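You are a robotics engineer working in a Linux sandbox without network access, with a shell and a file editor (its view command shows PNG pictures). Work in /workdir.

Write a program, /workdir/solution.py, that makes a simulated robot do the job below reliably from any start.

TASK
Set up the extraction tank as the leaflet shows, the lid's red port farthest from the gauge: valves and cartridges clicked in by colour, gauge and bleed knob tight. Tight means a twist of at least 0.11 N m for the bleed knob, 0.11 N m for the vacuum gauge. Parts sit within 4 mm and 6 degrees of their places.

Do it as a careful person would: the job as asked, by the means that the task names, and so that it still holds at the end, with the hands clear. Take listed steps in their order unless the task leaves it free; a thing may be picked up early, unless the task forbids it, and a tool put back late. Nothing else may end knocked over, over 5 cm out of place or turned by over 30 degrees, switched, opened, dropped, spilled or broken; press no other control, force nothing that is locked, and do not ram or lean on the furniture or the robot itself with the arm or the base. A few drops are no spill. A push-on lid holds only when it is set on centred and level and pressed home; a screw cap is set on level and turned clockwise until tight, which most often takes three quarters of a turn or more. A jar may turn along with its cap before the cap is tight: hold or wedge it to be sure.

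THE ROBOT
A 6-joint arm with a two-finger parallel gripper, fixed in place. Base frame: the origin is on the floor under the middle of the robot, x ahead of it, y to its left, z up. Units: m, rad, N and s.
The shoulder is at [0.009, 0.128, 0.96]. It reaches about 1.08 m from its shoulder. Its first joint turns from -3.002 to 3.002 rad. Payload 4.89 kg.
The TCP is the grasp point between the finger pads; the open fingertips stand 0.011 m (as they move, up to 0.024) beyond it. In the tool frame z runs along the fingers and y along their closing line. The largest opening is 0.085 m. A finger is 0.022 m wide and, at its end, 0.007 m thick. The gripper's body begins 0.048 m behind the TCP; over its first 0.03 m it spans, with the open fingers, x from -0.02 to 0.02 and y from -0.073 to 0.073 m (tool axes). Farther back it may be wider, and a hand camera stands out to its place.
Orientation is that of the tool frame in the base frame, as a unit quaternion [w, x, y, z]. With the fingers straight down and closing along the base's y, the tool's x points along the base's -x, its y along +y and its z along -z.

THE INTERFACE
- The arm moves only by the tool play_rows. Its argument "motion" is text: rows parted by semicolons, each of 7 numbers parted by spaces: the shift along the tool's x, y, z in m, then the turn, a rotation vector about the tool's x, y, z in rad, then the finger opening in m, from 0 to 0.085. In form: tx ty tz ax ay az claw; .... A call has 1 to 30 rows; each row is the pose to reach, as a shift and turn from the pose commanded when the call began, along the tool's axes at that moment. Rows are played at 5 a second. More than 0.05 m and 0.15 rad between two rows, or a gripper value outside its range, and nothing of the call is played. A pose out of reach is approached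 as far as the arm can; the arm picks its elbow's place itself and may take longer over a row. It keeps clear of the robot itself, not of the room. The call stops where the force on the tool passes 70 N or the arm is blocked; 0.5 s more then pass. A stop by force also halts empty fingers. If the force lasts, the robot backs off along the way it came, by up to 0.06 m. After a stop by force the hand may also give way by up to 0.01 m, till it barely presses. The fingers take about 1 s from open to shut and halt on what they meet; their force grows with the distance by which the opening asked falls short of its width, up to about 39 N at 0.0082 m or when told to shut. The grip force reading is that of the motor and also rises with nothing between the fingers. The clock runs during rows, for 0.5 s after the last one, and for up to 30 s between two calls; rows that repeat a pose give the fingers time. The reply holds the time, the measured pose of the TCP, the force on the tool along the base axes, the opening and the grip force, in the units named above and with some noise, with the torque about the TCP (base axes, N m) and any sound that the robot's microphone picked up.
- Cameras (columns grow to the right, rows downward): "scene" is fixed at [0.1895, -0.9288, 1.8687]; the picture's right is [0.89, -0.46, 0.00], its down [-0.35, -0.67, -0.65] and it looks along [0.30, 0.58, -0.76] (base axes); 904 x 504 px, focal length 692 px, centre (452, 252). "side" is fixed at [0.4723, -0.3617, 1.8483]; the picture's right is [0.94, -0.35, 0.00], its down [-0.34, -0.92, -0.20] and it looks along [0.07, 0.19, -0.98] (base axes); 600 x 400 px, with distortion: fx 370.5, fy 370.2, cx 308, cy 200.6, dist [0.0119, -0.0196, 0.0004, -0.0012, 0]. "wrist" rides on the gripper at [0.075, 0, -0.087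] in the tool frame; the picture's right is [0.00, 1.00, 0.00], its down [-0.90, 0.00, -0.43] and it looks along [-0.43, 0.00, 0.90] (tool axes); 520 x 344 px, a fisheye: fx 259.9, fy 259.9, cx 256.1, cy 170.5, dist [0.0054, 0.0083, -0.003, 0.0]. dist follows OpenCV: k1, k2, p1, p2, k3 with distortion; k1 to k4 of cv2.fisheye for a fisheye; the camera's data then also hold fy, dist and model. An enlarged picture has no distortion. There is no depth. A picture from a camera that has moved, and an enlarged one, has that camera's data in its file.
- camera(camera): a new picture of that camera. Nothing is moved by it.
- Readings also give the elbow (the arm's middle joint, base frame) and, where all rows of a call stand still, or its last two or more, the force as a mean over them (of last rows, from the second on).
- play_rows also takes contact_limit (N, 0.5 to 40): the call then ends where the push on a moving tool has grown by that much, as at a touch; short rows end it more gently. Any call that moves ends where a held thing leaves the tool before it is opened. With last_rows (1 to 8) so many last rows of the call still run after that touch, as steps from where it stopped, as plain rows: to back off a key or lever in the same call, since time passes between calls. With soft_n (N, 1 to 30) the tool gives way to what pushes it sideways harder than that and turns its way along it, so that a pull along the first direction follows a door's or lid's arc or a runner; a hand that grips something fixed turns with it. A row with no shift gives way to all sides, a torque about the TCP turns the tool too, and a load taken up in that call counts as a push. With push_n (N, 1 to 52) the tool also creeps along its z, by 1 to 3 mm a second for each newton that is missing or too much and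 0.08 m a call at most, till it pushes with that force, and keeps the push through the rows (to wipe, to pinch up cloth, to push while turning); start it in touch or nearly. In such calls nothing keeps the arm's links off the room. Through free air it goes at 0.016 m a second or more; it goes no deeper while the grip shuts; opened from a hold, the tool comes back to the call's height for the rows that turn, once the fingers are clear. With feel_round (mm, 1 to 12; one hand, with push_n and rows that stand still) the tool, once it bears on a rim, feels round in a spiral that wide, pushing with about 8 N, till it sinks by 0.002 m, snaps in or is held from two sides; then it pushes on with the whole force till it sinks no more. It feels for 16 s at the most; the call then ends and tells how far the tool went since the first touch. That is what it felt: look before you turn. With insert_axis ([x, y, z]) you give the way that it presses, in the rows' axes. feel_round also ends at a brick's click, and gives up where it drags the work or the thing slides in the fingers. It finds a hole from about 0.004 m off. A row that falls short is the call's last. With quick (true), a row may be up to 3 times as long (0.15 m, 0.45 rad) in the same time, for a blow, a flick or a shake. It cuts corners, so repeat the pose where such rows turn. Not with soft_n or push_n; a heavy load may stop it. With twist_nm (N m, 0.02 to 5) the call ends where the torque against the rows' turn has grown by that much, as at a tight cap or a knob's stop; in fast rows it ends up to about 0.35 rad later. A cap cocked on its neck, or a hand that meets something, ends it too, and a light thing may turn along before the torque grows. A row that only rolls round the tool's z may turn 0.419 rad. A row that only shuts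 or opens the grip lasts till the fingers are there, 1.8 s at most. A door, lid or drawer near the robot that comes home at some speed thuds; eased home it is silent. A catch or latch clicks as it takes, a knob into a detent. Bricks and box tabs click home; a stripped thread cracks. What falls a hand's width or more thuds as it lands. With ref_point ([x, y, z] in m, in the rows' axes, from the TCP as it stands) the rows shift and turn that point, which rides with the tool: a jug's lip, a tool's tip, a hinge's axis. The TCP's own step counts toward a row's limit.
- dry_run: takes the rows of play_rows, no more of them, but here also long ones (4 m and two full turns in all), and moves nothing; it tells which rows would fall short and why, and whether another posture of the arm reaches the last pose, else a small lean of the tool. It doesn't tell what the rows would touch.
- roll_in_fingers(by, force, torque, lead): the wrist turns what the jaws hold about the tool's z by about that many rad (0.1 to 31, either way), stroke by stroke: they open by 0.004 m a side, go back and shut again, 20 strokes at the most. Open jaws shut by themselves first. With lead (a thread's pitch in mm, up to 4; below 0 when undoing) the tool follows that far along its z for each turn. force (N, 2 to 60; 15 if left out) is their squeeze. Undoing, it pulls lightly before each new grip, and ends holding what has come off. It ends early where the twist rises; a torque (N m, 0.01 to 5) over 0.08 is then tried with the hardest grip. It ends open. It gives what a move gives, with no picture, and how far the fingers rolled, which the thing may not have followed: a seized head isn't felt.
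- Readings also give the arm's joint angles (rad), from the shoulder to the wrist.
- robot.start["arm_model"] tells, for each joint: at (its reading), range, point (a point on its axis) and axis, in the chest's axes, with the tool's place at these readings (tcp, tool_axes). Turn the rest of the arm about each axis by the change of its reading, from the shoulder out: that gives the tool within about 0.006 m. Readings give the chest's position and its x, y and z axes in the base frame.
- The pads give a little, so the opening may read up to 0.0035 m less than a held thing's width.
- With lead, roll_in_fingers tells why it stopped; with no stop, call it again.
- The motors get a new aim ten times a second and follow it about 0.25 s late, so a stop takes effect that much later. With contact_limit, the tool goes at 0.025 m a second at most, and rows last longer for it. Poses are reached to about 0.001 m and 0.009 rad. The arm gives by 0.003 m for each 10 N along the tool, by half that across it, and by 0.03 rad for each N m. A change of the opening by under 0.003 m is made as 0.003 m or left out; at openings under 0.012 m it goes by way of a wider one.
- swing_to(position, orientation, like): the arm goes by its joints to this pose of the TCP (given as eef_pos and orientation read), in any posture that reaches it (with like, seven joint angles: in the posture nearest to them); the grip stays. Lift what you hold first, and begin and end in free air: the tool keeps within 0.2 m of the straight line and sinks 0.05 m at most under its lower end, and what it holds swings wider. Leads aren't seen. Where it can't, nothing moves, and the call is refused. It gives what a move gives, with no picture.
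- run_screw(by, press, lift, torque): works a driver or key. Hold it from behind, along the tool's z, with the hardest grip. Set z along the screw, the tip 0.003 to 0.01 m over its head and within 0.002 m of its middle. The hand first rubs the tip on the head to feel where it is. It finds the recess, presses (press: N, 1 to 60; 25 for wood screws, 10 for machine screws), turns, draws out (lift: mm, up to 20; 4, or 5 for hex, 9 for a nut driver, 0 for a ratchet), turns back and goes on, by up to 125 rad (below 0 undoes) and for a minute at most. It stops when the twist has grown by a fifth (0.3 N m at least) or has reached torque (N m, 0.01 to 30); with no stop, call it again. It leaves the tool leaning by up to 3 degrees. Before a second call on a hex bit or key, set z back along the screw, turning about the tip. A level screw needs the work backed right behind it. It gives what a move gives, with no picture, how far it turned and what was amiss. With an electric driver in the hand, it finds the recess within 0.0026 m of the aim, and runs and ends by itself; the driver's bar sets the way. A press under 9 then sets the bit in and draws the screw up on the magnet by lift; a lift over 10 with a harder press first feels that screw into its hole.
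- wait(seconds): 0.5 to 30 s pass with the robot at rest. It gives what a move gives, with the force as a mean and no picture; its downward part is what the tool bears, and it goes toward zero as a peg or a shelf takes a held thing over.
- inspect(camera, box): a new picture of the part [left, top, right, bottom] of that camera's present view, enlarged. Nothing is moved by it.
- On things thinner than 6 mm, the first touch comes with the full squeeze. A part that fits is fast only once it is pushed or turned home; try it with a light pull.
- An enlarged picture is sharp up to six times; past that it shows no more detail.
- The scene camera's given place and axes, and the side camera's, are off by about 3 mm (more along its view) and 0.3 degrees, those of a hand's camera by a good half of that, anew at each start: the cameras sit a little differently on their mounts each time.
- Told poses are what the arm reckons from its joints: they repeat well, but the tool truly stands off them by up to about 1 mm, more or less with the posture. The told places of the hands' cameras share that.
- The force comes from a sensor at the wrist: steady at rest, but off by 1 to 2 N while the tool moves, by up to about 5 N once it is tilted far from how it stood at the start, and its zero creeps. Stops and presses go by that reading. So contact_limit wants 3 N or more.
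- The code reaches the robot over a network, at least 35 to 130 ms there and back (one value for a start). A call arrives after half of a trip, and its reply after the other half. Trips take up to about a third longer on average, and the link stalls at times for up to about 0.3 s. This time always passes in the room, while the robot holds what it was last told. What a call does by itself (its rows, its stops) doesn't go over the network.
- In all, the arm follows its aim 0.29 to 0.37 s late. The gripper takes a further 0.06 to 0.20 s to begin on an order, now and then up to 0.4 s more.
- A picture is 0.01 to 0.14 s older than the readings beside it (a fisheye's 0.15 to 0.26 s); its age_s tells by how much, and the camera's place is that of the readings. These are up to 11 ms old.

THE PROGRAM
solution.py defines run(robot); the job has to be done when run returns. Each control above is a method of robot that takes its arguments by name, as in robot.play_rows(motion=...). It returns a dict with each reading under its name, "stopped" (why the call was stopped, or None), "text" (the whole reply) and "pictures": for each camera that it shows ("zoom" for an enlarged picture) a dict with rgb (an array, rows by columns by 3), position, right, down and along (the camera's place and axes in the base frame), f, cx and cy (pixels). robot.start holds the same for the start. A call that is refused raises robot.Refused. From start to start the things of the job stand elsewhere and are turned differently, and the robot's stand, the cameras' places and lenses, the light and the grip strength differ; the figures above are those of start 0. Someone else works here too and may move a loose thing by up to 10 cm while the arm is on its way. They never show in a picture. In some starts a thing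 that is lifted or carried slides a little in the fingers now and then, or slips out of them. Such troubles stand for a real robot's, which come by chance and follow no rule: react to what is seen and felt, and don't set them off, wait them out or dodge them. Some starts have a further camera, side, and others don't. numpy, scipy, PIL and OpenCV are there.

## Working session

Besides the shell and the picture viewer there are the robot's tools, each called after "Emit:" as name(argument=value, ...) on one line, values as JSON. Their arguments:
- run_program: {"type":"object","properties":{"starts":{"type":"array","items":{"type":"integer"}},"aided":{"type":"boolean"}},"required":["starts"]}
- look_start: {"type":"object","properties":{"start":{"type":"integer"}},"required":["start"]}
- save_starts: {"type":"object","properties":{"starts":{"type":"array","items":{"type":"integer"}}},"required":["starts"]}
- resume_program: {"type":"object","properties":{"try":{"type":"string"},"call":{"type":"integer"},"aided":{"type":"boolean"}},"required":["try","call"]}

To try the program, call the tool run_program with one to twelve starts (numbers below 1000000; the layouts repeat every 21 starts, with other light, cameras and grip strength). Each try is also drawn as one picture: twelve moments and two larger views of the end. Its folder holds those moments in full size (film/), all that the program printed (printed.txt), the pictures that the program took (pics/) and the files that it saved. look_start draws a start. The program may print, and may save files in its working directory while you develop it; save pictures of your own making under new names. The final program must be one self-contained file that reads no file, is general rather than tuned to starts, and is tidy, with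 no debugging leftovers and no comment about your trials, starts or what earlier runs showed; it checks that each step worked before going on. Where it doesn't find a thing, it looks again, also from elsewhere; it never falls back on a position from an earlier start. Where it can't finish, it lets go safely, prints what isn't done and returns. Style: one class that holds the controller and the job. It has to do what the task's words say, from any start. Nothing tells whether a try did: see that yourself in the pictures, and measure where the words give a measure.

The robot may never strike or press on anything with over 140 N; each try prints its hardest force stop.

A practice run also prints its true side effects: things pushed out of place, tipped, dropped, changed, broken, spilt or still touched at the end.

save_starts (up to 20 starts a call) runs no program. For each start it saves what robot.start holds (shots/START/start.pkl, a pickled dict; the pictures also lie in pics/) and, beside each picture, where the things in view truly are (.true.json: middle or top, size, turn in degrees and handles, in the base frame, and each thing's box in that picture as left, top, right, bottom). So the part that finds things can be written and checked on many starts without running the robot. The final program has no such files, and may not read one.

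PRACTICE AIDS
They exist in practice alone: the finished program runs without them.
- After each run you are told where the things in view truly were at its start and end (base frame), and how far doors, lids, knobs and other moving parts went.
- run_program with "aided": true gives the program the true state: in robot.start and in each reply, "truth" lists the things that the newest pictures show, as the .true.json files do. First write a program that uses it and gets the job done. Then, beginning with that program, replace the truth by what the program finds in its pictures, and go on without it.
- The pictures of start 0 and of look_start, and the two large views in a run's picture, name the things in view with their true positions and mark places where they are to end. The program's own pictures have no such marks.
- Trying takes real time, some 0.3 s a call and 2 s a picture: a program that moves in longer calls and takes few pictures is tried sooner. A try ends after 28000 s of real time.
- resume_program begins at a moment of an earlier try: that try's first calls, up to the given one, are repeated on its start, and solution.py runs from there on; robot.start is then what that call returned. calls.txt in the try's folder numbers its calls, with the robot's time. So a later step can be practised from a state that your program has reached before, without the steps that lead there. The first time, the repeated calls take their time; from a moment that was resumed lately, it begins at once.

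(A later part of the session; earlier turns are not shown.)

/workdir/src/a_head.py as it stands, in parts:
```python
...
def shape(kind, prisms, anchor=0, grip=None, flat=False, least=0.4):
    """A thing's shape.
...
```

Emit:
run_program(starts=[22,24,25,27,29,30,31,33,39,40], aided=true)

```text
start 22: the program ran to its end; ended at 2662 s after 1686 calls; force stops 0; side effects: none; picture: runs/029_start22/film.png
truly, at the start (base frame, m): vial holder middle [0.652, 0.395, 0.781], turned -90.0 degrees; collecting vial middle [0.65, 0.201, 0.776], turned -94.0 degrees; collecting vial middle [0.649, 0.035, 0.776], turned 98.0 degrees; collecting vial middle [0.615, 0.145, 0.776], turned 172.0 degrees; collecting vial middle [0.728, -0.001, 0.776], turned -78.0 degrees; tank lid middle [0.9, 0.438, 0.768], turned 90.0 degrees; red flow valve middle [0.727, 0.374, 0.768], turned -90.0 degrees; red cartridge middle [0.617, -0.128, 0.757], turned -89.0 degrees; yellow flow valve middle [0.746, 0.493, 0.756], turned 113.0 degrees; yellow cartridge middle [0.748, -0.295, 0.749], turned -90.0 degrees; green flow valve middle [0.76, 0.264, 0.756], turned 78.0 degrees; green cartridge middle [0.67, -0.035, 0.757], turned -44.0 degrees; blue flow valve middle [0.78, 0.442, 0.756], turned 93.0 degrees; blue cartridge middle [0.74, -0.142, 0.757], turned 99.0 degrees; bleed knob middle [0.822, -0.19, 0.761], turned -21.0 degrees; vacuum gauge middle [0.822, -0.103, 0.769], turned -176.0 degrees
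truly, at the end (base frame, m): vial holder middle [0.843, 0.151, 0.789], turned -90.0 degrees; collecting vial middle [0.843, 0.223, 0.787], turned -19.0 degrees; collecting vial middle [0.843, 0.12, 0.787], turned 67.0 degrees; collecting vial middle [0.843, 0.079, 0.787], turned 97.0 degrees; collecting vial middle [0.843, 0.184, 0.787], turned -109.0 degrees; tank lid middle [0.844, 0.152, 0.842], turned -90.0 degrees; red flow valve middle [0.844, 0.224, 0.836], turned -106.0 degrees; red cartridge middle [0.844, 0.224, 0.882], turned -170.0 degrees; yellow flow valve middle [0.844, 0.185, 0.836], turned 131.0 degrees; yellow cartridge middle [0.845, 0.185, 0.882], turned -177.0 degrees; green flow valve middle [0.844, 0.12, 0.836], turned -126.0 degrees; green cartridge middle [1.001, 0.093, 0.749], turned -176.0 degrees; blue flow valve middle [0.844, 0.08, 0.836], turned -127.0 degrees; blue cartridge middle [0.844, 0.08, 0.882], turned -173.0 degrees; bleed knob middle [0.817, 0.021, 0.801], turned -34.0 degrees; vacuum gauge middle [0.861, 0.021, 0.809], turned 131.0 degrees

start 24: the program ran to its end; ended at 2003 s after 1138 calls; force stops 0; side effects: none; picture: runs/029_start24/film.png
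truly, at the start (base frame, m): vial holder middle [0.552, 0.295, 0.781], turned -90.0 degrees; collecting vial middle [0.529, 0.063, 0.776], turned 176.0 degrees; collecting vial middle [0.654, -0.147, 0.776], turned 101.0 degrees; collecting vial middle [0.577, -0.328, 0.776], turned -132.0 degrees; collecting vial middle [0.651, -0.235, 0.776], turned 2.0 degrees; tank lid middle [0.717, 0.3, 0.776], turned -90.0 degrees; red flow valve middle [0.627, 0.274, 0.768], turned -90.0 degrees; red cartridge middle [0.517, -0.151, 0.756], turned -19.0 degrees; yellow flow valve middle [0.627, 0.378, 0.768], turned -90.0 degrees; yellow cartridge middle [0.617, -0.316, 0.788], turned -90.0 degrees; green flow valve middle [0.546, 0.155, 0.756], turned 77.0 degrees; green cartridge middle [0.536, -0.097, 0.757], turned 59.0 degrees; blue flow valve middle [0.627, 0.326, 0.768], turned -90.0 degrees; blue cartridge middle [0.636, -0.245, 0.764], turned -168.0 degrees; bleed knob middle [0.697, -0.29, 0.764], turned -90.0 degrees; vacuum gauge middle [0.713, -0.183, 0.769], turned 176.0 degrees
truly, at the end (base frame, m): vial holder middle [0.743, 0.049, 0.789], turned -90.0 degrees; collecting vial middle [0.743, 0.121, 0.787], turned 116.0 degrees; collecting vial middle [0.743, 0.081, 0.787], turned 86.0 degrees; collecting vial middle [0.743, -0.023, 0.787], turned 168.0 degrees; collecting vial middle [0.743, 0.017, 0.787], turned -7.0 degrees; tank lid middle [0.744, 0.05, 0.842], turned -90.0 degrees; red flow valve middle [0.743, 0.122, 0.836], turned -106.0 degrees; red cartridge middle [0.743, 0.122, 0.882], turned 34.0 degrees; yellow flow valve middle [0.743, 0.082, 0.836], turned -165.0 degrees; yellow cartridge middle [0.743, 0.082, 0.882], turned -60.0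 degrees; green flow valve middle [0.744, 0.018, 0.836], turned -26.0 degrees; green cartridge middle [0.744, 0.018, 0.882], turned 109.0 degrees; blue flow valve middle [0.744, -0.022, 0.836], turned 179.0 degrees; blue cartridge middle [0.744, -0.022, 0.882], turned 168.0 degrees; bleed knob middle [0.717, -0.081, 0.801], turned -97.0 degrees; vacuum gauge middle [0.761, -0.081, 0.809], turned 152.0 degrees
The tank is set up.

start 25: the program ran to its end; ended at 2048 s after 1141 calls; force stops 0; side effects: none; picture: runs/029_start25/film.png
truly, at the start (base frame, m): vial holder middle [0.602, 0.295, 0.781], turned -90.0 degrees; collecting vial middle [0.573, -0.071, 0.776], turned -176.0 degrees; collecting vial middle [0.628, -0.073, 0.776], turned -47.0 degrees; collecting vial middle [0.708, -0.074, 0.776], turned -31.0 degrees; collecting vial middle [0.748, -0.151, 0.776], turned -66.0 degrees; tank lid middle [0.767, 0.3, 0.776], turned -90.0 degrees; red flow valve middle [0.677, 0.274, 0.768], turned -90.0 degrees; red cartridge middle [0.634, -0.243, 0.757], turned 86.0 degrees; yellow flow valve middle [0.677, 0.378, 0.768], turned -90.0 degrees; yellow cartridge middle [0.667, -0.316, 0.788], turned -90.0 degrees; green flow valve middle [0.682, 0.143, 0.756], turned -56.0 degrees; green cartridge middle [0.644, -0.136, 0.757], turned -8.0 degrees; blue flow valve middle [0.704, 0.34, 0.756], turned 46.0 degrees; blue cartridge middle [0.549, -0.272, 0.752], turned -126.0 degrees; bleed knob middle [0.698, -0.392, 0.753], turned 143.0 degrees; vacuum gauge middle [0.747, -0.21, 0.772], turned -90.0 degrees
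truly, at the end (base frame, m): vial holder middle [0.793, 0.047, 0.789], turned -92.0 degrees; collecting vial middle [0.79, -0.025, 0.787], turned 137.0 degrees; collecting vial middle [0.796, 0.118, 0.787], turned 39.0 degrees; collecting vial middle [0.795, 0.079, 0.787], turned 27.0 degrees; collecting vial middle [0.791, 0.015, 0.787], turned -82.0 degrees; tank lid middle [0.795, 0.046, 0.842], turned -91.0 degrees; red flow valve middle [0.797, 0.118, 0.836], turned -106.0 degrees; red cartridge middle [0.797, 0.118, 0.882], turned 167.0 degrees; yellow flow valve middle [0.796, 0.078, 0.836], turned -31.0 degrees; yellow cartridge middle [0.796, 0.078, 0.882], turned -49.0 degrees; green flow valve middle [0.795, 0.014, 0.836], turned -28.0 degrees; green cartridge middle [0.794, 0.014, 0.883], turned -48.0 degrees; blue flow valve middle [0.794, -0.026, 0.836], turned -77.0 degrees; blue cartridge middle [0.793, -0.026, 0.882], turned -160.0 degrees; bleed knob middle [0.766, -0.082, 0.801], turned 151.0 degrees; vacuum gauge middle [0.81, -0.083, 0.809], turned -156.0 degrees
The tank is set up.

start 27: the program ran to its end; ended at 1883 s after 1114 calls; force stops 0; side effects: none; picture: runs/029_start27/film.png
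truly, at the start (base frame, m): vial holder middle [0.589, 0.571, 0.78], turned -111.0 degrees; collecting vial middle [0.563, 0.028, 0.776], turned -15.0 degrees; collecting vial middle [0.629, 0.255, 0.776], turned 6.0 degrees; collecting vial middle [0.711, -0.005, 0.776], turned 99.0 degrees; collecting vial middle [0.596, 0.087, 0.776], turned 2.0 degrees; tank lid middle [0.767, 0.45, 0.776], turned -90.0 degrees; red flow valve middle [0.712, 0.397, 0.756], turned 31.0 degrees; red cartridge middle [0.633, -0.046, 0.757], turned 171.0 degrees; yellow flow valve middle [0.698, 0.564, 0.757], turned 8.0 degrees; yellow cartridge middle [0.682, -0.188, 0.757], turned 110.0 degrees; green flow valve middle [0.684, 0.338, 0.756], turned 0.0 degrees; green cartridge middle [0.667, 0.072, 0.757], turned 82.0 degrees; blue flow valve middle [0.677, 0.476, 0.768], turned -90.0 degrees; blue cartridge middle [0.702, -0.113, 0.757], turned -50.0 degrees; bleed knob middle [0.747, -0.14, 0.764], turned -90.0 degrees; vacuum gauge middle [0.747, -0.06, 0.772], turned -90.0 degrees
truly, at the end (base frame, m): vial holder middle [0.796, 0.199, 0.789], turned -91.0 degrees; collecting vial middle [0.796, 0.231, 0.787], turned 44.0 degrees; collecting vial middle [0.796, 0.127, 0.787], turned -85.0 degrees; collecting vial middle [0.796, 0.271, 0.787], turned -172.0 degrees; collecting vial middle [0.795, 0.167, 0.787], turned 47.0 degrees; tank lid middle [0.794, 0.198, 0.842], turned -91.0 degrees; red flow valve middle [0.795, 0.27, 0.836], turned -162.0 degrees; red cartridge middle [0.795, 0.27, 0.882], turned -155.0 degrees; yellow flow valve middle [0.795, 0.23, 0.836], turned 127.0 degrees; yellow cartridge middle [0.795, 0.23, 0.882], turned -177.0 degrees; green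 flow valve middle [0.794, 0.166, 0.836], turned -82.0 degrees; green cartridge middle [0.794, 0.166, 0.882], turned -33.0 degrees; blue flow valve middle [0.794, 0.126, 0.836], turned -118.0 degrees; blue cartridge middle [0.794, 0.127, 0.882], turned -138.0 degrees; bleed knob middle [0.768, 0.07, 0.801], turned -104.0 degrees; vacuum gauge middle [0.812, 0.069, 0.809], turned -144.0 degrees
The tank is set up.

start 29: the program ran to its end; ended at 2095 s after 1161 calls; force stops 0; side effects: none; picture: runs/029_start29/film.png
truly, at the start (base frame, m): vial holder middle [0.651, 0.249, 0.781], turned 83.0 degrees; collecting vial middle [0.891, -0.174, 0.776], turned 24.0 degrees; collecting vial middle [0.77, -0.02, 0.776], turned 91.0 degrees; collecting vial middle [0.6, -0.003, 0.768], turned 163.0 degrees; collecting vial middle [0.613, -0.293, 0.776], turned 27.0 degrees; tank lid middle [0.817, 0.35, 0.776], turned -90.0 degrees; red flow valve middle [0.727, 0.324, 0.768], turned -90.0 degrees; red cartridge middle [0.717, -0.162, 0.788], turned -90.0 degrees; yellow flow valve middle [0.727, 0.428, 0.768], turned -90.0 degrees; yellow cartridge middle [0.746, -0.256, 0.757], turned -91.0 degrees; green flow valve middle [0.738, 0.253, 0.756], turned 152.0 degrees; green cartridge middle [0.714, -0.01, 0.757], turned 42.0 degrees; blue flow valve middle [0.727, 0.376, 0.768], turned -90.0 degrees; blue cartridge middle [0.717, -0.214, 0.788], turned -90.0 degrees; bleed knob middle [0.797, -0.24, 0.764], turned -90.0 degrees; vacuum gauge middle [0.823, -0.181, 0.769], turned -29.0 degrees
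truly, at the end (base frame, m): vial holder middle [0.846, 0.101, 0.789], turned 89.0 degrees; collecting vial middle [0.846, 0.069, 0.787], turned -7.0 degrees; collecting vial middle [0.845, 0.029, 0.787], turned 30.0 degrees; collecting vial middle [0.846, 0.172, 0.787], turned -107.0 degrees; collecting vial middle [0.846, 0.133, 0.787], turned 117.0 degrees; tank lid middle [0.846, 0.101, 0.842], turned -91.0 degrees; red flow valve middle [0.847, 0.173, 0.836], turned -106.0 degrees; red cartridge middle [0.847, 0.173, 0.882], turned -61.0 degrees; yellow flow valve middle [0.846, 0.133, 0.836], turned -76.0 degrees; yellow cartridge middle [0.846, 0.133, 0.882], turned -170.0 degrees; green flow valve middle [0.845, 0.069, 0.836], turned 171.0 degrees; green cartridge middle [0.846, 0.069, 0.882], turned 168.0 degrees; blue flow valve middle [0.845, 0.029, 0.836], turned -109.0 degrees; blue cartridge middle [0.845, 0.029, 0.882], turned -64.0 degrees; bleed knob middle [0.817, -0.029, 0.801], turned -99.0 degrees; vacuum gauge middle [0.861, -0.03, 0.809], turned 162.0 degrees
The tank is set up.

start 30: the program ran to its end; ended at 2126 s after 1223 calls; force stops 0; side effects: none; picture: runs/029_start30/film.png
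truly, at the start (base frame, m): vial holder middle [0.577, 0.418, 0.781], turned 90.0 degrees; collecting vial middle [0.687, -0.001, 0.776], turned -130.0 degrees; collecting vial middle [0.62, 0.01, 0.776], turned -30.0 degrees; collecting vial middle [0.564, -0.246, 0.776], turned -89.0 degrees; collecting vial middle [0.601, -0.062, 0.776], turned 34.0 degrees; tank lid middle [0.767, 0.35, 0.776], turned -90.0 degrees; red flow valve middle [0.647, 0.302, 0.756], turned -134.0 degrees; red cartridge middle [0.667, -0.162, 0.788], turned -90.0 degrees; yellow flow valve middle [0.677, 0.428, 0.768], turned -90.0 degrees; yellow cartridge middle [0.667, -0.266, 0.788], turned -90.0 degrees; green flow valve middle [0.711, 0.195, 0.756], turned -58.0 degrees; green cartridge middle [0.712, -0.097, 0.757], turned -147.0 degrees; blue flow valve middle [0.698, 0.36, 0.756], turned -93.0 degrees; blue cartridge middle [0.634, -0.227, 0.757], turned -81.0 degrees; bleed knob middle [0.732, -0.296, 0.761], turned 33.0 degrees; vacuum gauge middle [0.747, -0.16, 0.772], turned -90.0 degrees
truly, at the end (base frame, m): vial holder middle [0.792, 0.1, 0.789], turned 91.0 degrees; collecting vial middle [0.792, 0.132, 0.787], turned -69.0 degrees; collecting vial middle [0.793, 0.068, 0.787], turned -58.0 degrees; collecting vial middle [0.792, 0.172, 0.787], turned 31.0 degrees; collecting vial middle [0.794, 0.028, 0.787], turned -26.0 degrees; tank lid middle [0.794, 0.1, 0.842], turned -89.0 degrees; red flow valve middle [0.793, 0.172, 0.836], turned 114.0 degrees; red cartridge middle [0.794, 0.173, 0.882], turned -59.0 degrees; yellow flow valve middle [0.793, 0.132, 0.836], turned 166.0 degrees; yellow cartridge middle [0.793, 0.132, 0.882], turned -74.0 degrees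; green flow valve middle [0.794, 0.068, 0.836], turned -35.0 degrees; green cartridge middle [0.794, 0.068, 0.882], turned -169.0 degrees; blue flow valve middle [0.794, 0.028, 0.836], turned -158.0 degrees; blue cartridge middle [0.794, 0.028, 0.882], turned -154.0 degrees; bleed knob middle [0.77, -0.031, 0.801], turned -44.0 degrees; vacuum gauge middle [0.814, -0.03, 0.809], turned -128.0 degrees
The tank is set up.

start 31: the program ran to its end; ended at 1909 s after 1119 calls; force stops 1, the hardest at 70 N; side effects: none; picture: runs/029_start31/film.png
truly, at the start (base frame, m): vial holder middle [0.588, 0.4, 0.781], turned -100.0 degrees; collecting vial middle [0.714, 0.005, 0.776], turned -94.0 degrees; collecting vial middle [0.691, 0.107, 0.776], turned -99.0 degrees; collecting vial middle [0.584, 0.145, 0.776], turned 48.0 degrees; collecting vial middle [0.591, 0.049, 0.776], turned 36.0 degrees; tank lid middle [0.767, 0.45, 0.776], turned -90.0 degrees; red flow valve middle [0.677, 0.424, 0.768], turned -90.0 degrees; red cartridge middle [0.703, -0.065, 0.776], turned 104.0 degrees; yellow flow valve middle [0.691, 0.553, 0.756], turned 68.0 degrees; yellow cartridge middle [0.713, -0.136, 0.763], turned -145.0 degrees; green flow valve middle [0.709, 0.316, 0.756], turned 131.0 degrees; green cartridge middle [0.628, -0.039, 0.757], turned 174.0 degrees; blue flow valve middle [0.703, 0.488, 0.756], turned 5.0 degrees; blue cartridge middle [0.538, -0.088, 0.749], turned 179.0 degrees; bleed knob middle [0.73, -0.181, 0.761], turned -57.0 degrees; vacuum gauge middle [0.747, -0.06, 0.772], turned -90.0 degrees
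truly, at the end (base frame, m): vial holder middle [0.792, 0.198, 0.789], turned -91.0 degrees; collecting vial middle [0.792, 0.229, 0.787], turned -32.0 degrees; collecting vial middle [0.793, 0.269, 0.787], turned -25.0 degrees; collecting vial middle [0.791, 0.165, 0.787], turned 93.0 degrees; collecting vial middle [0.791, 0.126, 0.787], turned -25.0 degrees; tank lid middle [0.792, 0.198, 0.842], turned -91.0 degrees; red flow valve middle [0.793, 0.27, 0.836], turned -172.0 degrees; red cartridge middle [0.793, 0.27, 0.882], turned -97.0 degrees; yellow flow valve middle [0.792, 0.23, 0.836], turned 95.0 degrees; yellow cartridge middle [0.792, 0.23, 0.882], turned -169.0 degrees; green flow valve middle [0.791, 0.166, 0.836], turned 177.0 degrees; green cartridge middle [0.791, 0.166, 0.882], turned -50.0 degrees; blue flow valve middle [0.791, 0.126, 0.836], turned -15.0 degrees; blue cartridge middle [0.79, 0.126, 0.882], turned 63.0 degrees; bleed knob middle [0.765, 0.069, 0.801], turned -70.0 degrees; vacuum gauge middle [0.809, 0.069, 0.809], turned -155.0 degrees
The tank is set up.

start 33: the program ran to its end; ended at 1903 s after 1099 calls; force stops 0; side effects: none; picture: runs/029_start33/film.png
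truly, at the start (base frame, m): vial holder middle [0.554, -0.346, 0.781], turned 47.0 degrees; collecting vial middle [0.599, -0.443, 0.776], turned 96.0 degrees; collecting vial middle [0.462, -0.577, 0.776], turned 73.0 degrees; collecting vial middle [0.283, -0.694, 0.776], turned 5.0 degrees; collecting vial middle [0.4, -0.622, 0.776], turned -78.0 degrees; tank lid middle [0.754, -0.401, 0.776], turned -135.0 degrees; red flow valve middle [0.648, -0.352, 0.757], turned -44.0 degrees; red cartridge middle [0.347, -0.715, 0.757], turned -50.0 degrees; yellow flow valve middle [0.772, -0.264, 0.751], turned 80.0 degrees; yellow cartridge middle [0.204, -0.807, 0.752], turned -124.0 degrees; green flow valve middle [0.636, -0.392, 0.768], turned -135.0 degrees; green cartridge middle [0.397, -0.692, 0.757], turned -4.0 degrees; blue flow valve middle [0.759, -0.296, 0.757], turned 125.0 degrees; blue cartridge middle [0.308, -0.76, 0.757], turned -55.0 degrees; bleed knob middle [0.287, -0.85, 0.761], turned -58.0 degrees; vacuum gauge middle [0.38, -0.747, 0.772], turned -135.0 degrees
truly, at the end (base frame, m): vial holder middle [0.595, -0.597, 0.789], turned 45.0 degrees; collecting vial middle [0.618, -0.575, 0.787], turned 51.0 degrees; collecting vial middle [0.573, -0.62, 0.787], turned 44.0 degrees; collecting vial middle [0.646, -0.546, 0.787], turned -25.0 degrees; collecting vial middle [0.544, -0.648, 0.787], turned -123.0 degrees; tank lid middle [0.593, -0.598, 0.842], turned -135.0 degrees; red flow valve middle [0.645, -0.547, 0.836], turned 126.0 degrees; red cartridge middle [0.645, -0.547, 0.882], turned 64.0 degrees; yellow flow valve middle [0.616, -0.575, 0.836], turned 6.0 degrees; yellow cartridge middle [0.616, -0.575, 0.882], turned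 -109.0 degrees; green flow valve middle [0.57, -0.62, 0.836], turned -171.0 degrees; green cartridge middle [0.572, -0.621, 0.882], turned 161.0 degrees; blue flow valve middle [0.542, -0.648, 0.836], turned -141.0 degrees; blue cartridge middle [0.542, -0.648, 0.882], turned 124.0 degrees; bleed knob middle [0.484, -0.669, 0.801], turned -55.0 degrees; vacuum gauge middle [0.515, -0.701, 0.809], turned -160.0 degrees
The tank is set up.

start 39: the program ran to its end; ended at 2291 s after 1298 calls; force stops 0; side effects: none; picture: runs/029_start39/film.png
truly, at the start (base frame, m): vial holder middle [0.517, 0.231, 0.781], turned 89.0 degrees; collecting vial middle [0.58, -0.003, 0.776], turned 76.0 degrees; collecting vial middle [0.548, 0.072, 0.776], turned 159.0 degrees; collecting vial middle [0.676, -0.008, 0.776], turned -172.0 degrees; collecting vial middle [0.546, -0.297, 0.776], turned -124.0 degrees; tank lid middle [0.717, 0.35, 0.776], turned -90.0 degrees; red flow valve middle [0.584, 0.311, 0.756], turned 149.0 degrees; red cartridge middle [0.593, -0.158, 0.757], turned 89.0 degrees; yellow flow valve middle [0.621, 0.453, 0.756], turned 115.0 degrees; yellow cartridge middle [0.617, -0.266, 0.788], turned -90.0 degrees; green flow valve middle [0.621, 0.228, 0.756], turned -28.0 degrees; green cartridge middle [0.485, -0.073, 0.749], turned -172.0 degrees; blue flow valve middle [0.627, 0.376, 0.768], turned -90.0 degrees; blue cartridge middle [0.517, -0.186, 0.757], turned 91.0 degrees; bleed knob middle [0.674, -0.259, 0.761], turned 146.0 degrees; vacuum gauge middle [0.695, -0.128, 0.769], turned 100.0 degrees
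truly, at the end (base frame, m): vial holder middle [0.742, 0.099, 0.789], turned 90.0 degrees; collecting vial middle [0.742, 0.171, 0.787], turned 152.0 degrees; collecting vial middle [0.742, 0.066, 0.787], turned 114.0 degrees; collecting vial middle [0.743, 0.131, 0.787], turned 144.0 degrees; collecting vial middle [0.742, 0.027, 0.787], turned -153.0 degrees; tank lid middle [0.746, 0.098, 0.842], turned -90.0 degrees; red flow valve middle [0.746, 0.17, 0.836], turned 158.0 degrees; red cartridge middle [0.746, 0.17, 0.882], turned 168.0 degrees; yellow flow valve middle [0.746, 0.13, 0.836], turned -59.0 degrees; yellow cartridge middle [0.746, 0.13, 0.882], turned -60.0 degrees; green flow valve middle [0.746, 0.066, 0.836], turned -37.0 degrees; green cartridge middle [0.746, 0.066, 0.882], turned -56.0 degrees; blue flow valve middle [0.746, 0.026, 0.836], turned -121.0 degrees; blue cartridge middle [0.746, 0.026, 0.882], turned 169.0 degrees; bleed knob middle [0.719, -0.031, 0.801], turned 132.0 degrees; vacuum gauge middle [0.763, -0.031, 0.809], turned -63.0 degrees
The tank is set up.

start 40: the program ran to its end; ended at 1166 s after 603 calls; force stops 0; side effects: none; picture: runs/029_start40/film.png
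truly, at the start (base frame, m): vial holder middle [0.605, 0.142, 0.781], turned -88.0 degrees; collecting vial middle [0.752, -0.014, 0.776], turned 17.0 degrees; collecting vial middle [0.597, -0.062, 0.776], turned -90.0 degrees; collecting vial middle [0.628, -0.016, 0.776], turned -111.0 degrees; collecting vial middle [0.597, -0.166, 0.776], turned -90.0 degrees; tank lid middle [0.767, 0.45, 0.776], turned -90.0 degrees; red flow valve middle [0.703, 0.393, 0.756], turned -53.0 degrees; red cartridge middle [0.667, -0.062, 0.788], turned -90.0 degrees; yellow flow valve middle [0.676, 0.551, 0.756], turned 117.0 degrees; yellow cartridge middle [0.715, -0.209, 0.752], turned -112.0 degrees; green flow valve middle [0.702, 0.32, 0.756], turned 109.0 degrees; green cartridge middle [0.702, 0.072, 0.757], turned 43.0 degrees; blue flow valve middle [0.677, 0.476, 0.768], turned -90.0 degrees; blue cartridge middle [0.629, -0.084, 0.757], turned 100.0 degrees; bleed knob middle [0.77, -0.192, 0.761], turned 25.0 degrees; vacuum gauge middle [0.747, -0.06, 0.772], turned -90.0 degrees
truly, at the end (base frame, m): vial holder middle [0.792, 0.199, 0.789], turned -90.0 degrees; collecting vial middle [0.792, 0.271, 0.787], turned 93.0 degrees; collecting vial middle [0.792, 0.127, 0.787], turned -151.0 degrees; collecting vial middle [0.792, 0.168, 0.787], turned -51.0 degrees; collecting vial middle [0.792, 0.231, 0.787], turned -15.0 degrees; tank lid middle [0.778, 0.399, 0.803], turned -89.0 degrees; red flow valve middle [0.706, 0.395, 0.757], turned 30.0 degrees; red cartridge middle [0.667, -0.062, 0.788], turned -90.0 degrees; yellow flow valve middle [0.677, 0.554, 0.757], turned 70.0 degrees; yellow cartridge middle [0.715, -0.209, 0.752], turned -112.0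 degrees; green flow valve middle [0.705, 0.322, 0.757], turned 48.0 degrees; green cartridge middle [0.703, 0.071, 0.757], turned -39.0 degrees; blue flow valve middle [0.677, 0.476, 0.768], turned -90.0 degrees; blue cartridge middle [0.631, -0.083, 0.757], turned 18.0 degrees; bleed knob middle [0.766, 0.07, 0.801], turned -27.0 degrees; vacuum gauge middle [0.81, 0.07, 0.809], turned -102.0 degrees
```

```bash
cd /workdir; for r in runs/029_*; do echo == $r; grep -h -E "TROUBLE|STOPPED|restage|thud|left the tool" $r/log.txt | cut -c1-150; done
```

```text
== runs/029_start22
[1064|554] restage upright=False angle=None yellow valve tcp [822.8 417.7 911.5] w 0.0 F [-0.3 -0.1 -0.2] T [0.06, -0.08, -0.01]  
[1415|780] restage upright=False angle=None blue cartridge tcp [ 737.2 -251.4  911.7] w 0.0 F [-0.1  0.1 -0.2] T [0.0, 0.0, 0.0]  
[1646|931] TROUBLE the green cartridge does not stand in its place  tcp [843.8 121.  938.7] w 0.0 F [-0.1 -0.5  0.2] T [0.08, -0.02, -0.01]  
[1828|1055] TROUBLE the green cartridge was not found  tcp [ 815.1 -284.6 1009.1] w 0.0 F [-0.9  0.1  0.4] T [-0.01, -0.12, 0.0]  
[1867|1071] restage upright=False angle=None red cartridge tcp [ 609.6 -236.6  970.5] w 0.0 F [-0.7 -0.  -0.3] T [-0.03, -0.05, -0.03]  
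[2291|1377] TROUBLE the green cartridge was not found  tcp [ 828.  -259.6 1009.6] w 0.0 F [-0.2 -0.2  0.5] T [0.05, 0.01, -0.01]  
[2471|1528] TROUBLE the green cartridge was not found  tcp [ 793.5  508.3 1007.1] w 0.0 F [-0.1 -1.2  0.5] T [0.18, 0.0, 0.03]  
[2652|1679] TROUBLE the green cartridge was not found  tcp [ 834.6 -245.  1009.4] w 0.0 F [-0.3 -0.6  0.3] T [0.08, 0.03, 0.0]  
== runs/029_start24
[1421|760] TROUBLE the yellow cartridge is no longer where it was  tcp [ 627.3 -327.2  846. ] w 34.0 F [0.1 0.4 1.3] T [-0.09, -0.03, 0.06]  
[1820|1018] TROUBLE the yellow cartridge is no longer where it was  tcp [ 627.3 -327.   845.9] w 34.0 F [0.1 0.8 1.2] T [-0.17, -0.05, 0.06]  
== runs/029_start25
[1404|745] restage upright=False angle=None blue valve tcp [774.4 254.2 911.4] w 0.0 F [-2.7  0.6  0.3] T [-0.12, -0.4, 0.09]  
[1662|905] restage upright=False angle=None red cartridge tcp [ 610.4 -348.5  970.7] w 0.0 F [-0.8  0.9 -0.3] T [-0.13, -0.1, 0.07]  
== runs/029_start27
[1050|559] restage upright=False angle=-1.5707963267948966 yellow valve tcp [776.3 494.1 912.3] w 0.0 F [-0.1  0.3  0.2] T [0.0, -0.04, -0.01]  
[1290|715] restage upright=False angle=None red valve tcp [786.4 317.1 911.6] w 0.0 F [0.1 0.4 0.2] T [-0.03, 0.06, -0.03]  
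[1545|879] restage upright=False angle=None red cartridge tcp [ 639.2 -154.3  971.2] w 0.0 F [0.1 0.5 0.1] T [-0.07, 0.1, -0.01]  
== runs/029_start29
[451|184] restage upright=False angle=2.356194490192345 vacuum gauge tcp [ 820.2 -291.3  889. ] w 28.4 F [ 0.   0.9 -0.4] T [-0.12, 0.03, 0.05]  
[522|215] restage upright=True angle=0.9162978572970231 vacuum gauge tcp [718.2 -24.8 888.7] w 52.4 F [-0.1  1.2 -0.2] T [-0.17, 0.01, 0.05]  
[1464|756] restage upright=False angle=1.5707963267948966 green valve tcp [795.9 162.4 910.9] w 0.0 F [-0.6  1.1  1. ] T [-0.17, -0.09, 0.04]  
[1829|995] restage upright=False angle=-2.0943951023931953 yellow cartridge tcp [ 731.9 -363.9  971.1] w 0.0 F [-0.1  0.9  1.2] T [-0.1, -0.02, 0.04] 
== runs/029_start30
[1199|626] restage upright=False angle=None blue valve tcp [771.  276.2 913.2] w 0.0 F [ 0.1 -0.  -0.5] T [0.0, 0.02, -0.03]  
[1346|718] restage upright=False angle=None red valve tcp [710.2 217.4 911.6] w 0.0 F [-0.1 -0.  -0.2] T [0.01, -0.02, -0.02]  
[1397|748] restage upright=False angle=1.5707963267948966 red valve tcp [664.7 -67.2 912.3] w 46.4 F [-0.1  0.  -0.3] T [0.0, 0.0, -0.02]  
[1649|909] TROUBLE the red cartridge is no longer where it was  tcp [ 679.3 -169.6  846.6] w 33.9 F [ 1.2  0.5 -0.1] T [0.02, 0.12, 0.07]  
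[1672|925] restage upright=False angle=None blue cartridge tcp [ 611.  -334.3  971.3] w 33.9 F [ 0.1  0.3 -0.4] T [-0.01, 0.04, 0.01]  
[1827|1024] restage upright=False angle=1.5707963267948966 green cartridge tcp [ 715.1 -208.3  970.9] w 0.0 F [-0.2  0.  -0.3] T [0.02, -0.06, -0.01] 
== runs/029_start31
[1037|547] restage upright=False angle=1.5707963267948966 yellow valve tcp [773.6 484.3 911.2] w 0.0 F [ 0.2  1.  -0.1] T [-0.18, 0.06, -0.01]  
[1186|644] restage upright=False angle=2.356194490192345 green valve tcp [774.8 227.6 912.8] w 0.0 F [ 0.5  0.7 -0.8] T [-0.15, 0.12, 0.0]  
[1326|736] restage upright=False angle=None blue valve tcp [786.1 416.3 912.5] w 0.0 F [ 0.5  1.3 -0.7] T [-0.2, 0.16, 0.0]  
[1654|955] restage upright=False angle=None green cartridge tcp [ 635.4 -148.   971.7] w 0.0 F [ 0.7  1.5 -0.7] T [-0.16, 0.16, 0.03]  
== runs/029_start33
[1053|558] restage upright=False angle=None blue valve tcp [ 737.2 -403.2  913.7] w 0.0 F [-0.6 -0.4  0.2] T [0.08, -0.11, -0.05]  
[1067|561] TROUBLE the blue valve is no longer where it was  tcp [ 765.7 -301.9  805.4] w 54.0 F [-0.1 -0.2  0.4] T [0.0, -0.03, 0.0]  
[1090|577] restage upright=False angle=None red valve tcp [ 609.9 -455.3  913.4] w 54.0 F [-0.7 -0.2  0.3] T [0.03, -0.1, -0.05]  
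== runs/029_start39
[414|175] TROUBLE the vacuum gauge is no longer where it was  tcp [ 696.2 -128.6  832.4] w 60.3 F [-0.3 -0.1  0.2] T [0.02, -0.04, 0.01]  
[508|227] restage upright=False angle=2.0943951023931953 vacuum gauge tcp [ 774.1 -236.6  889.1] w 60.3 F [-0.8  0.3  0.4] T [-0.04, -0.11, -0.01]  
[530|230] TROUBLE the vacuum gauge is no longer where it was  tcp [ 778.1 -138.5  801.1] w 60.3 F [ 0.4 -0.5  1.1] T [-0.05, 0.03, 0.03]  
[626|282] restage upright=False angle=2.0943951023931953 vacuum gauge tcp [ 774.6 -236.6  888.6] w 60.3 F [-0.5  0.   0.1] T [0.04, -0.06, -0.01]  
[691|312] restage upright=True angle=-1.0471975511965976 vacuum gauge tcp [662.9  32.7 890.2] w 52.5 F [-0.5  0.2  0.1] T [-0.02, -0.01, 0.01]  
[1427|725] restage upright=False angle=1.3089969389957472 red valve tcp [654.7 229.2 912.4] w 0.0 F [-0.7  0.2 -0.6] T [-0.01, -0.07, 0.0]  
[1567|818] restage upright=False angle=-1.5707963267948966 green valve tcp [679.8 135.  912.9] w 0.0 F [-0.4  0.2 -0.4] T [-0.06, -0.03, 0.0]  
[1888|1030] restage upright=False angle=None red cartridge tcp [ 579.7 -267.   971.8] w 0.0 F [-0.3  0.7  0.1] T [-0.09, 0.01, 0.0]  
[2041|1131] restage upright=False angle=None blue cartridge tcp [ 488.9 -291.4  971.5] w 0.0 F [-0.1 -0.4 -0.5] T [0.05, 0.0, -0.02]  
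== runs/029_start40
    call 459 play_rows: stopped in row 7: the held thing left the tool; the commanded pose is now the measured one
[917|459] TROUBLE the arm stopped in row 7: the held thing left the tool; the commanded pose is now the measured one  tcp [783.1 292.4 897.5] w 0.0 F 
[1084|548] TROUBLE there is no room for the fingers at the lid  tcp [847.3 293.8 951.5] w 12.8 F [-0.5  0.3 -0.1] T [-0.11, -0.11, 0.03]  
[1108|564] TROUBLE there is no room for the fingers at the lid  tcp [845.5 292.9 954.8] w 12.8 F [-0.8  0.2  0.5] T [-0.05, -0.16, 0.03]  
[1131|580] TROUBLE there is no room for the fingers at the lid  tcp [845.1 296.5 958.5] w 12.8 F [-0.6  0.6  0.2] T [-0.14, -0.09, 0.03]  
[1154|596] TROUBLE there is no room for the fingers at the lid  tcp [845.1 296.1 959. ] w 12.8 F [-0.5  0.4  0.3] T [-0.12, -0.16, 0.03]  
```

```bash
cd /workdir && awk '/before lid/{p=1} p' runs/029_start40/log.txt | cut -c1-230 | head -70
```

```text
== checkpoint 439 before lid
[897|448] examine lid at [766.8 449.5 774.8] tilt 0.0 q 0.91 | err [-0.2 -0.5 -1.2] tilt 0 (38)
[897|448] plan angle=0 firm=5.0 foot=1.0 rise=0.0 merit=11.7 open=33.6 lid tcp [839.8 352.  933. ] w 29.6 F [-0.3  0.   0.2] T [-0.07, -0.06, 0.02]  
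[904|451] late lid at [766.8 449.5 774.8] tilt 0.0 q 0.78 moved [ 0. -0.  0.] [0. 0. 0.] | err [-0.2 -0.5 -1.2] tilt 0 (39)
[912|457] closed lid tcp [765.9 450.3 797.7] w 15.7 F [-0.7 -0.2  0.6] T [-0.03, -0.13, 0.02]  
    call 459 play_rows: stopped in row 7: the held thing left the tool; the commanded pose is now the measured one
[917|459] TROUBLE the arm stopped in row 7: the held thing left the tool; the commanded pose is now the measured one  tcp [783.1 292.4 897.5] w 0.0 F [-0.1 -0.2  0.2] T [-0.01, -0.05, 0.01] in row 7: the held thing left the tool; 
[927|467] follow tank at [791.9 163.  806.7] tilt 0.0 q 0.86 moved [ -0.1 -14.6  -0. ] [-0.  -0.  -0.1] (40)
== checkpoint 467 before lid
[970|503] survey lid  tcp [ 744.9 -275.8 1010. ] w 12.8 F [-0.4  0.   0.4] T [-0.05, -0.1, 0.01]  
[1041|539] survey   tcp [ 788.4 -189.1 1010.5] w 12.8 F [-0.4  0.2 -0.1] T [-0.09, -0.04, -0.01]  
[1084|548] examine lid at [777.6 395.7 798.2] tilt 18.4 q 0.52 | err [-0.4 -3.3 -4.8] tilt 23 (41)
[1084|548] TROUBLE there is no room for the fingers at the lid  tcp [847.3 293.8 951.5] w 12.8 F [-0.5  0.3 -0.1] T [-0.11, -0.11, 0.03]  
[1096|555] follow tank at [792.  161.4 806.7] tilt 0.0 q 0.85 moved [ 0.2 -1.6 -0. ] [0.  0.  0.2] (42)
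== checkpoint 555 before lid
[1108|564] examine lid at [777.2 398.1 801.9] tilt 22.6 q 0.88 | err [-0.8 -0.9 -1.1] tilt 23 (43)
[1108|564] TROUBLE there is no room for the fingers at the lid  tcp [845.5 292.9 954.8] w 12.8 F [-0.8  0.2  0.5] T [-0.05, -0.16, 0.03]  
[1119|571] follow tank at [792.  160.7 806.7] tilt 0.0 q 0.84 moved [-0.1 -0.7 -0. ] [-0.  -0.  -0.1] (44)
== checkpoint 571 before lid
[1131|580] examine lid at [776.9 398.  801.9] tilt 22.6 q 0.87 | err [-1.1 -1.  -1.1] tilt 23 (45)
[1131|580] TROUBLE there is no room for the fingers at the lid  tcp [845.1 296.5 958.5] w 12.8 F [-0.6  0.6  0.2] T [-0.14, -0.09, 0.03]  
[1143|587] follow tank at [792.  161.  806.7] tilt 0.0 q 0.85 moved [ 0.1  0.3 -0. ] [0. 0. 0.] (46)
== checkpoint 587 before lid
[1154|596] examine lid at [777.2 398.1 802. ] tilt 22.6 q 0.88 | err [-0.8 -0.9 -1. ] tilt 23 (47)
[1154|596] TROUBLE there is no room for the fingers at the lid  tcp [845.1 296.1 959. ] w 12.8 F [-0.5  0.4  0.3] T [-0.12, -0.16, 0.03]  
[1166|603] follow tank at [792.1 160.7 806.7] tilt 0.0 q 0.84 moved [ 0.1 -0.3 -0. ] [ 0.   0.  -0.1] (48)
== checkpoint 603 before lid
```

```bash
cd /workdir && ls runs/029_start40/n04[0-3]*.jpg && python3 -c "
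import cv2,numpy as np,glob
ims=[cv2.imread(f) for f in sorted(glob.glob('runs/029_start40/n04[03]*.jpg'))]
w=max(i.shape[1] for i in ims)
cv2.imwrite('/tmp/a.png',np.vstack([np.pad(i,((0,0),(0,w-i.shape[1]),(0,0))) for i in ims]))"; awk '/before green cartridge/{c++} c==1' runs/029_start22/log.txt | cut -c1-230 | head -40
```

```text
runs/029_start40/n040_follow_tank.jpg
runs/029_start40/n041_examine_lid.jpg
runs/029_start40/n042_follow_tank.jpg
runs/029_start40/n043_examine_lid.jpg
== checkpoint 871 before green cartridge
[1568|880] examine green cartridge at [671.3 -32.3 756.8] tilt 87.7 q 0.89 | err [ 0.3  0.7 -0.2] tilt 88 (69)
[1568|880] plan angle=-38 firm=4.3 foot=43.9 rise=0.0 merit=7.2 open=27.7 green cartridge tcp [ 681.7 -142.6  970.6] w 0.0 F [-0.1 -0.1 -0.2] T [0.01, 0.02, -0.02]  
[1578|883] late green cartridge at [670.9 -32.3 756.3] tilt 87.8 q 0.89 moved [0.5 0.3 0.3] [ 0.  0. -0.] | err [-0.1  0.7 -0.7] tilt 88 (70)
[1587|889] closed green cartridge tcp [648.1  -9.3 775.5] w 15.1 F [-1.8 -1.1  3.3] T [0.24, -0.09, 0.26]  
[1598|894] in hand green cartridge at [844.7 119.1 905.4] tilt 0.2 q 0.35 moved [-2.2  0.1 -0.5] [-0.   0.1  0. ] | err [-0.3 -1.9  0.4] tilt 4 (71)
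[1605|900] lowered 9.1 green cartridge tcp [849.5 140.6 925.1] w 15.1 F [-2.  -0.1  1. ] T [0.07, -0.31, 0.15] in row 3: the force on the tool changed by as much a 
[1608|903] bear 6 h 8.8 dF [-0.4  0.4  3.4] green cartridge tcp [849.3 140.  924.9] w 15.1 F [-2.4  0.4  4.2] T [0.03, -0.27, 0.14]  
[1610|905] bear 9 h 8.9 dF [-1.2  1.5  5.5] green cartridge tcp [849.5 139.7 925. ] w 15.1 F [-3.2  1.6  6.3] T [0.08, -0.22, 0.14]  
    call 906 play_rows: the tool went since the first touch: [-0.0024, 0.0034, -0.0089] / stopped in row 8: it sank and bears again, or is held from two sides; the commanded pose is now the measured one
[1619|909] bear 9 h 0.4 dF [-0.6  1.3  4.4] green cartridge tcp [847.2 143.  916.2] w 15.1 F [-2.7  1.4  5.2] T [0.09, -0.18, 0.1]  
[1622|911] bear 12 h 0.4 dF [0.1 2.  7.9] green cartridge tcp [846.9 142.9 916.2] w 15.1 F [-2.   2.1  8.7] T [0.05, -0.2, 0.13]  
[1625|914] bear 15 h 0.4 dF [-0.9  1.6  9.9] green cartridge tcp [847.1 142.9 916.1] w 15.1 F [-3.   1.7 10.7] T [-0.03, -0.12, 0.1]  
[1628|917] bear 19 h 0.4 dF [-0.4  1.7 15.4] green cartridge tcp [846.9 143.2 916. ] w 15.1 F [-2.5  1.8 16.2] T [-0.08, -0.15, 0.12]  
[1630|919] bear 23 h 0.3 dF [-1.2  1.3 17.6] green cartridge tcp [847.1 143.4 915.9] w 15.1 F [-3.3  1.4 18.3] T [-0.17, -0.07, 0.1]  
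[1632|921] bear 27 h 0.2 dF [-1.1  2.4 21.2] green cartridge tcp [847.1 142.9 915.8] w 15.1 F [-3.2  2.4 22. ] T [-0.21, -0.09, 0.13]  
[1632|921] stuck 0.2 green cartridge tcp [847.1 142.9 915.8] w 15.1 F [-3.2  2.4 22. ] T [-0.21, -0.09, 0.13]  
[1646|931] press touch -4.5 green cartridge tcp [843.8 121.  938.7] w 0.0 F [-0.1 -0.5  0.2] T [0.08, -0.02, -0.01]  
[1646|931] TROUBLE the green cartridge does not stand in its place  tcp [843.8 121.  938.7] w 0.0 F [-0.1 -0.5  0.2] T [0.08, -0.02, -0.01]  
[1656|938] follow lid at [843.7 152.6 840.3] tilt 0.0 q 0.94 moved [-0.1 -0.6  0.1] [-0.  0. -0.] | err [-0.3  0.6 -1.7] tilt 0 (72)
```

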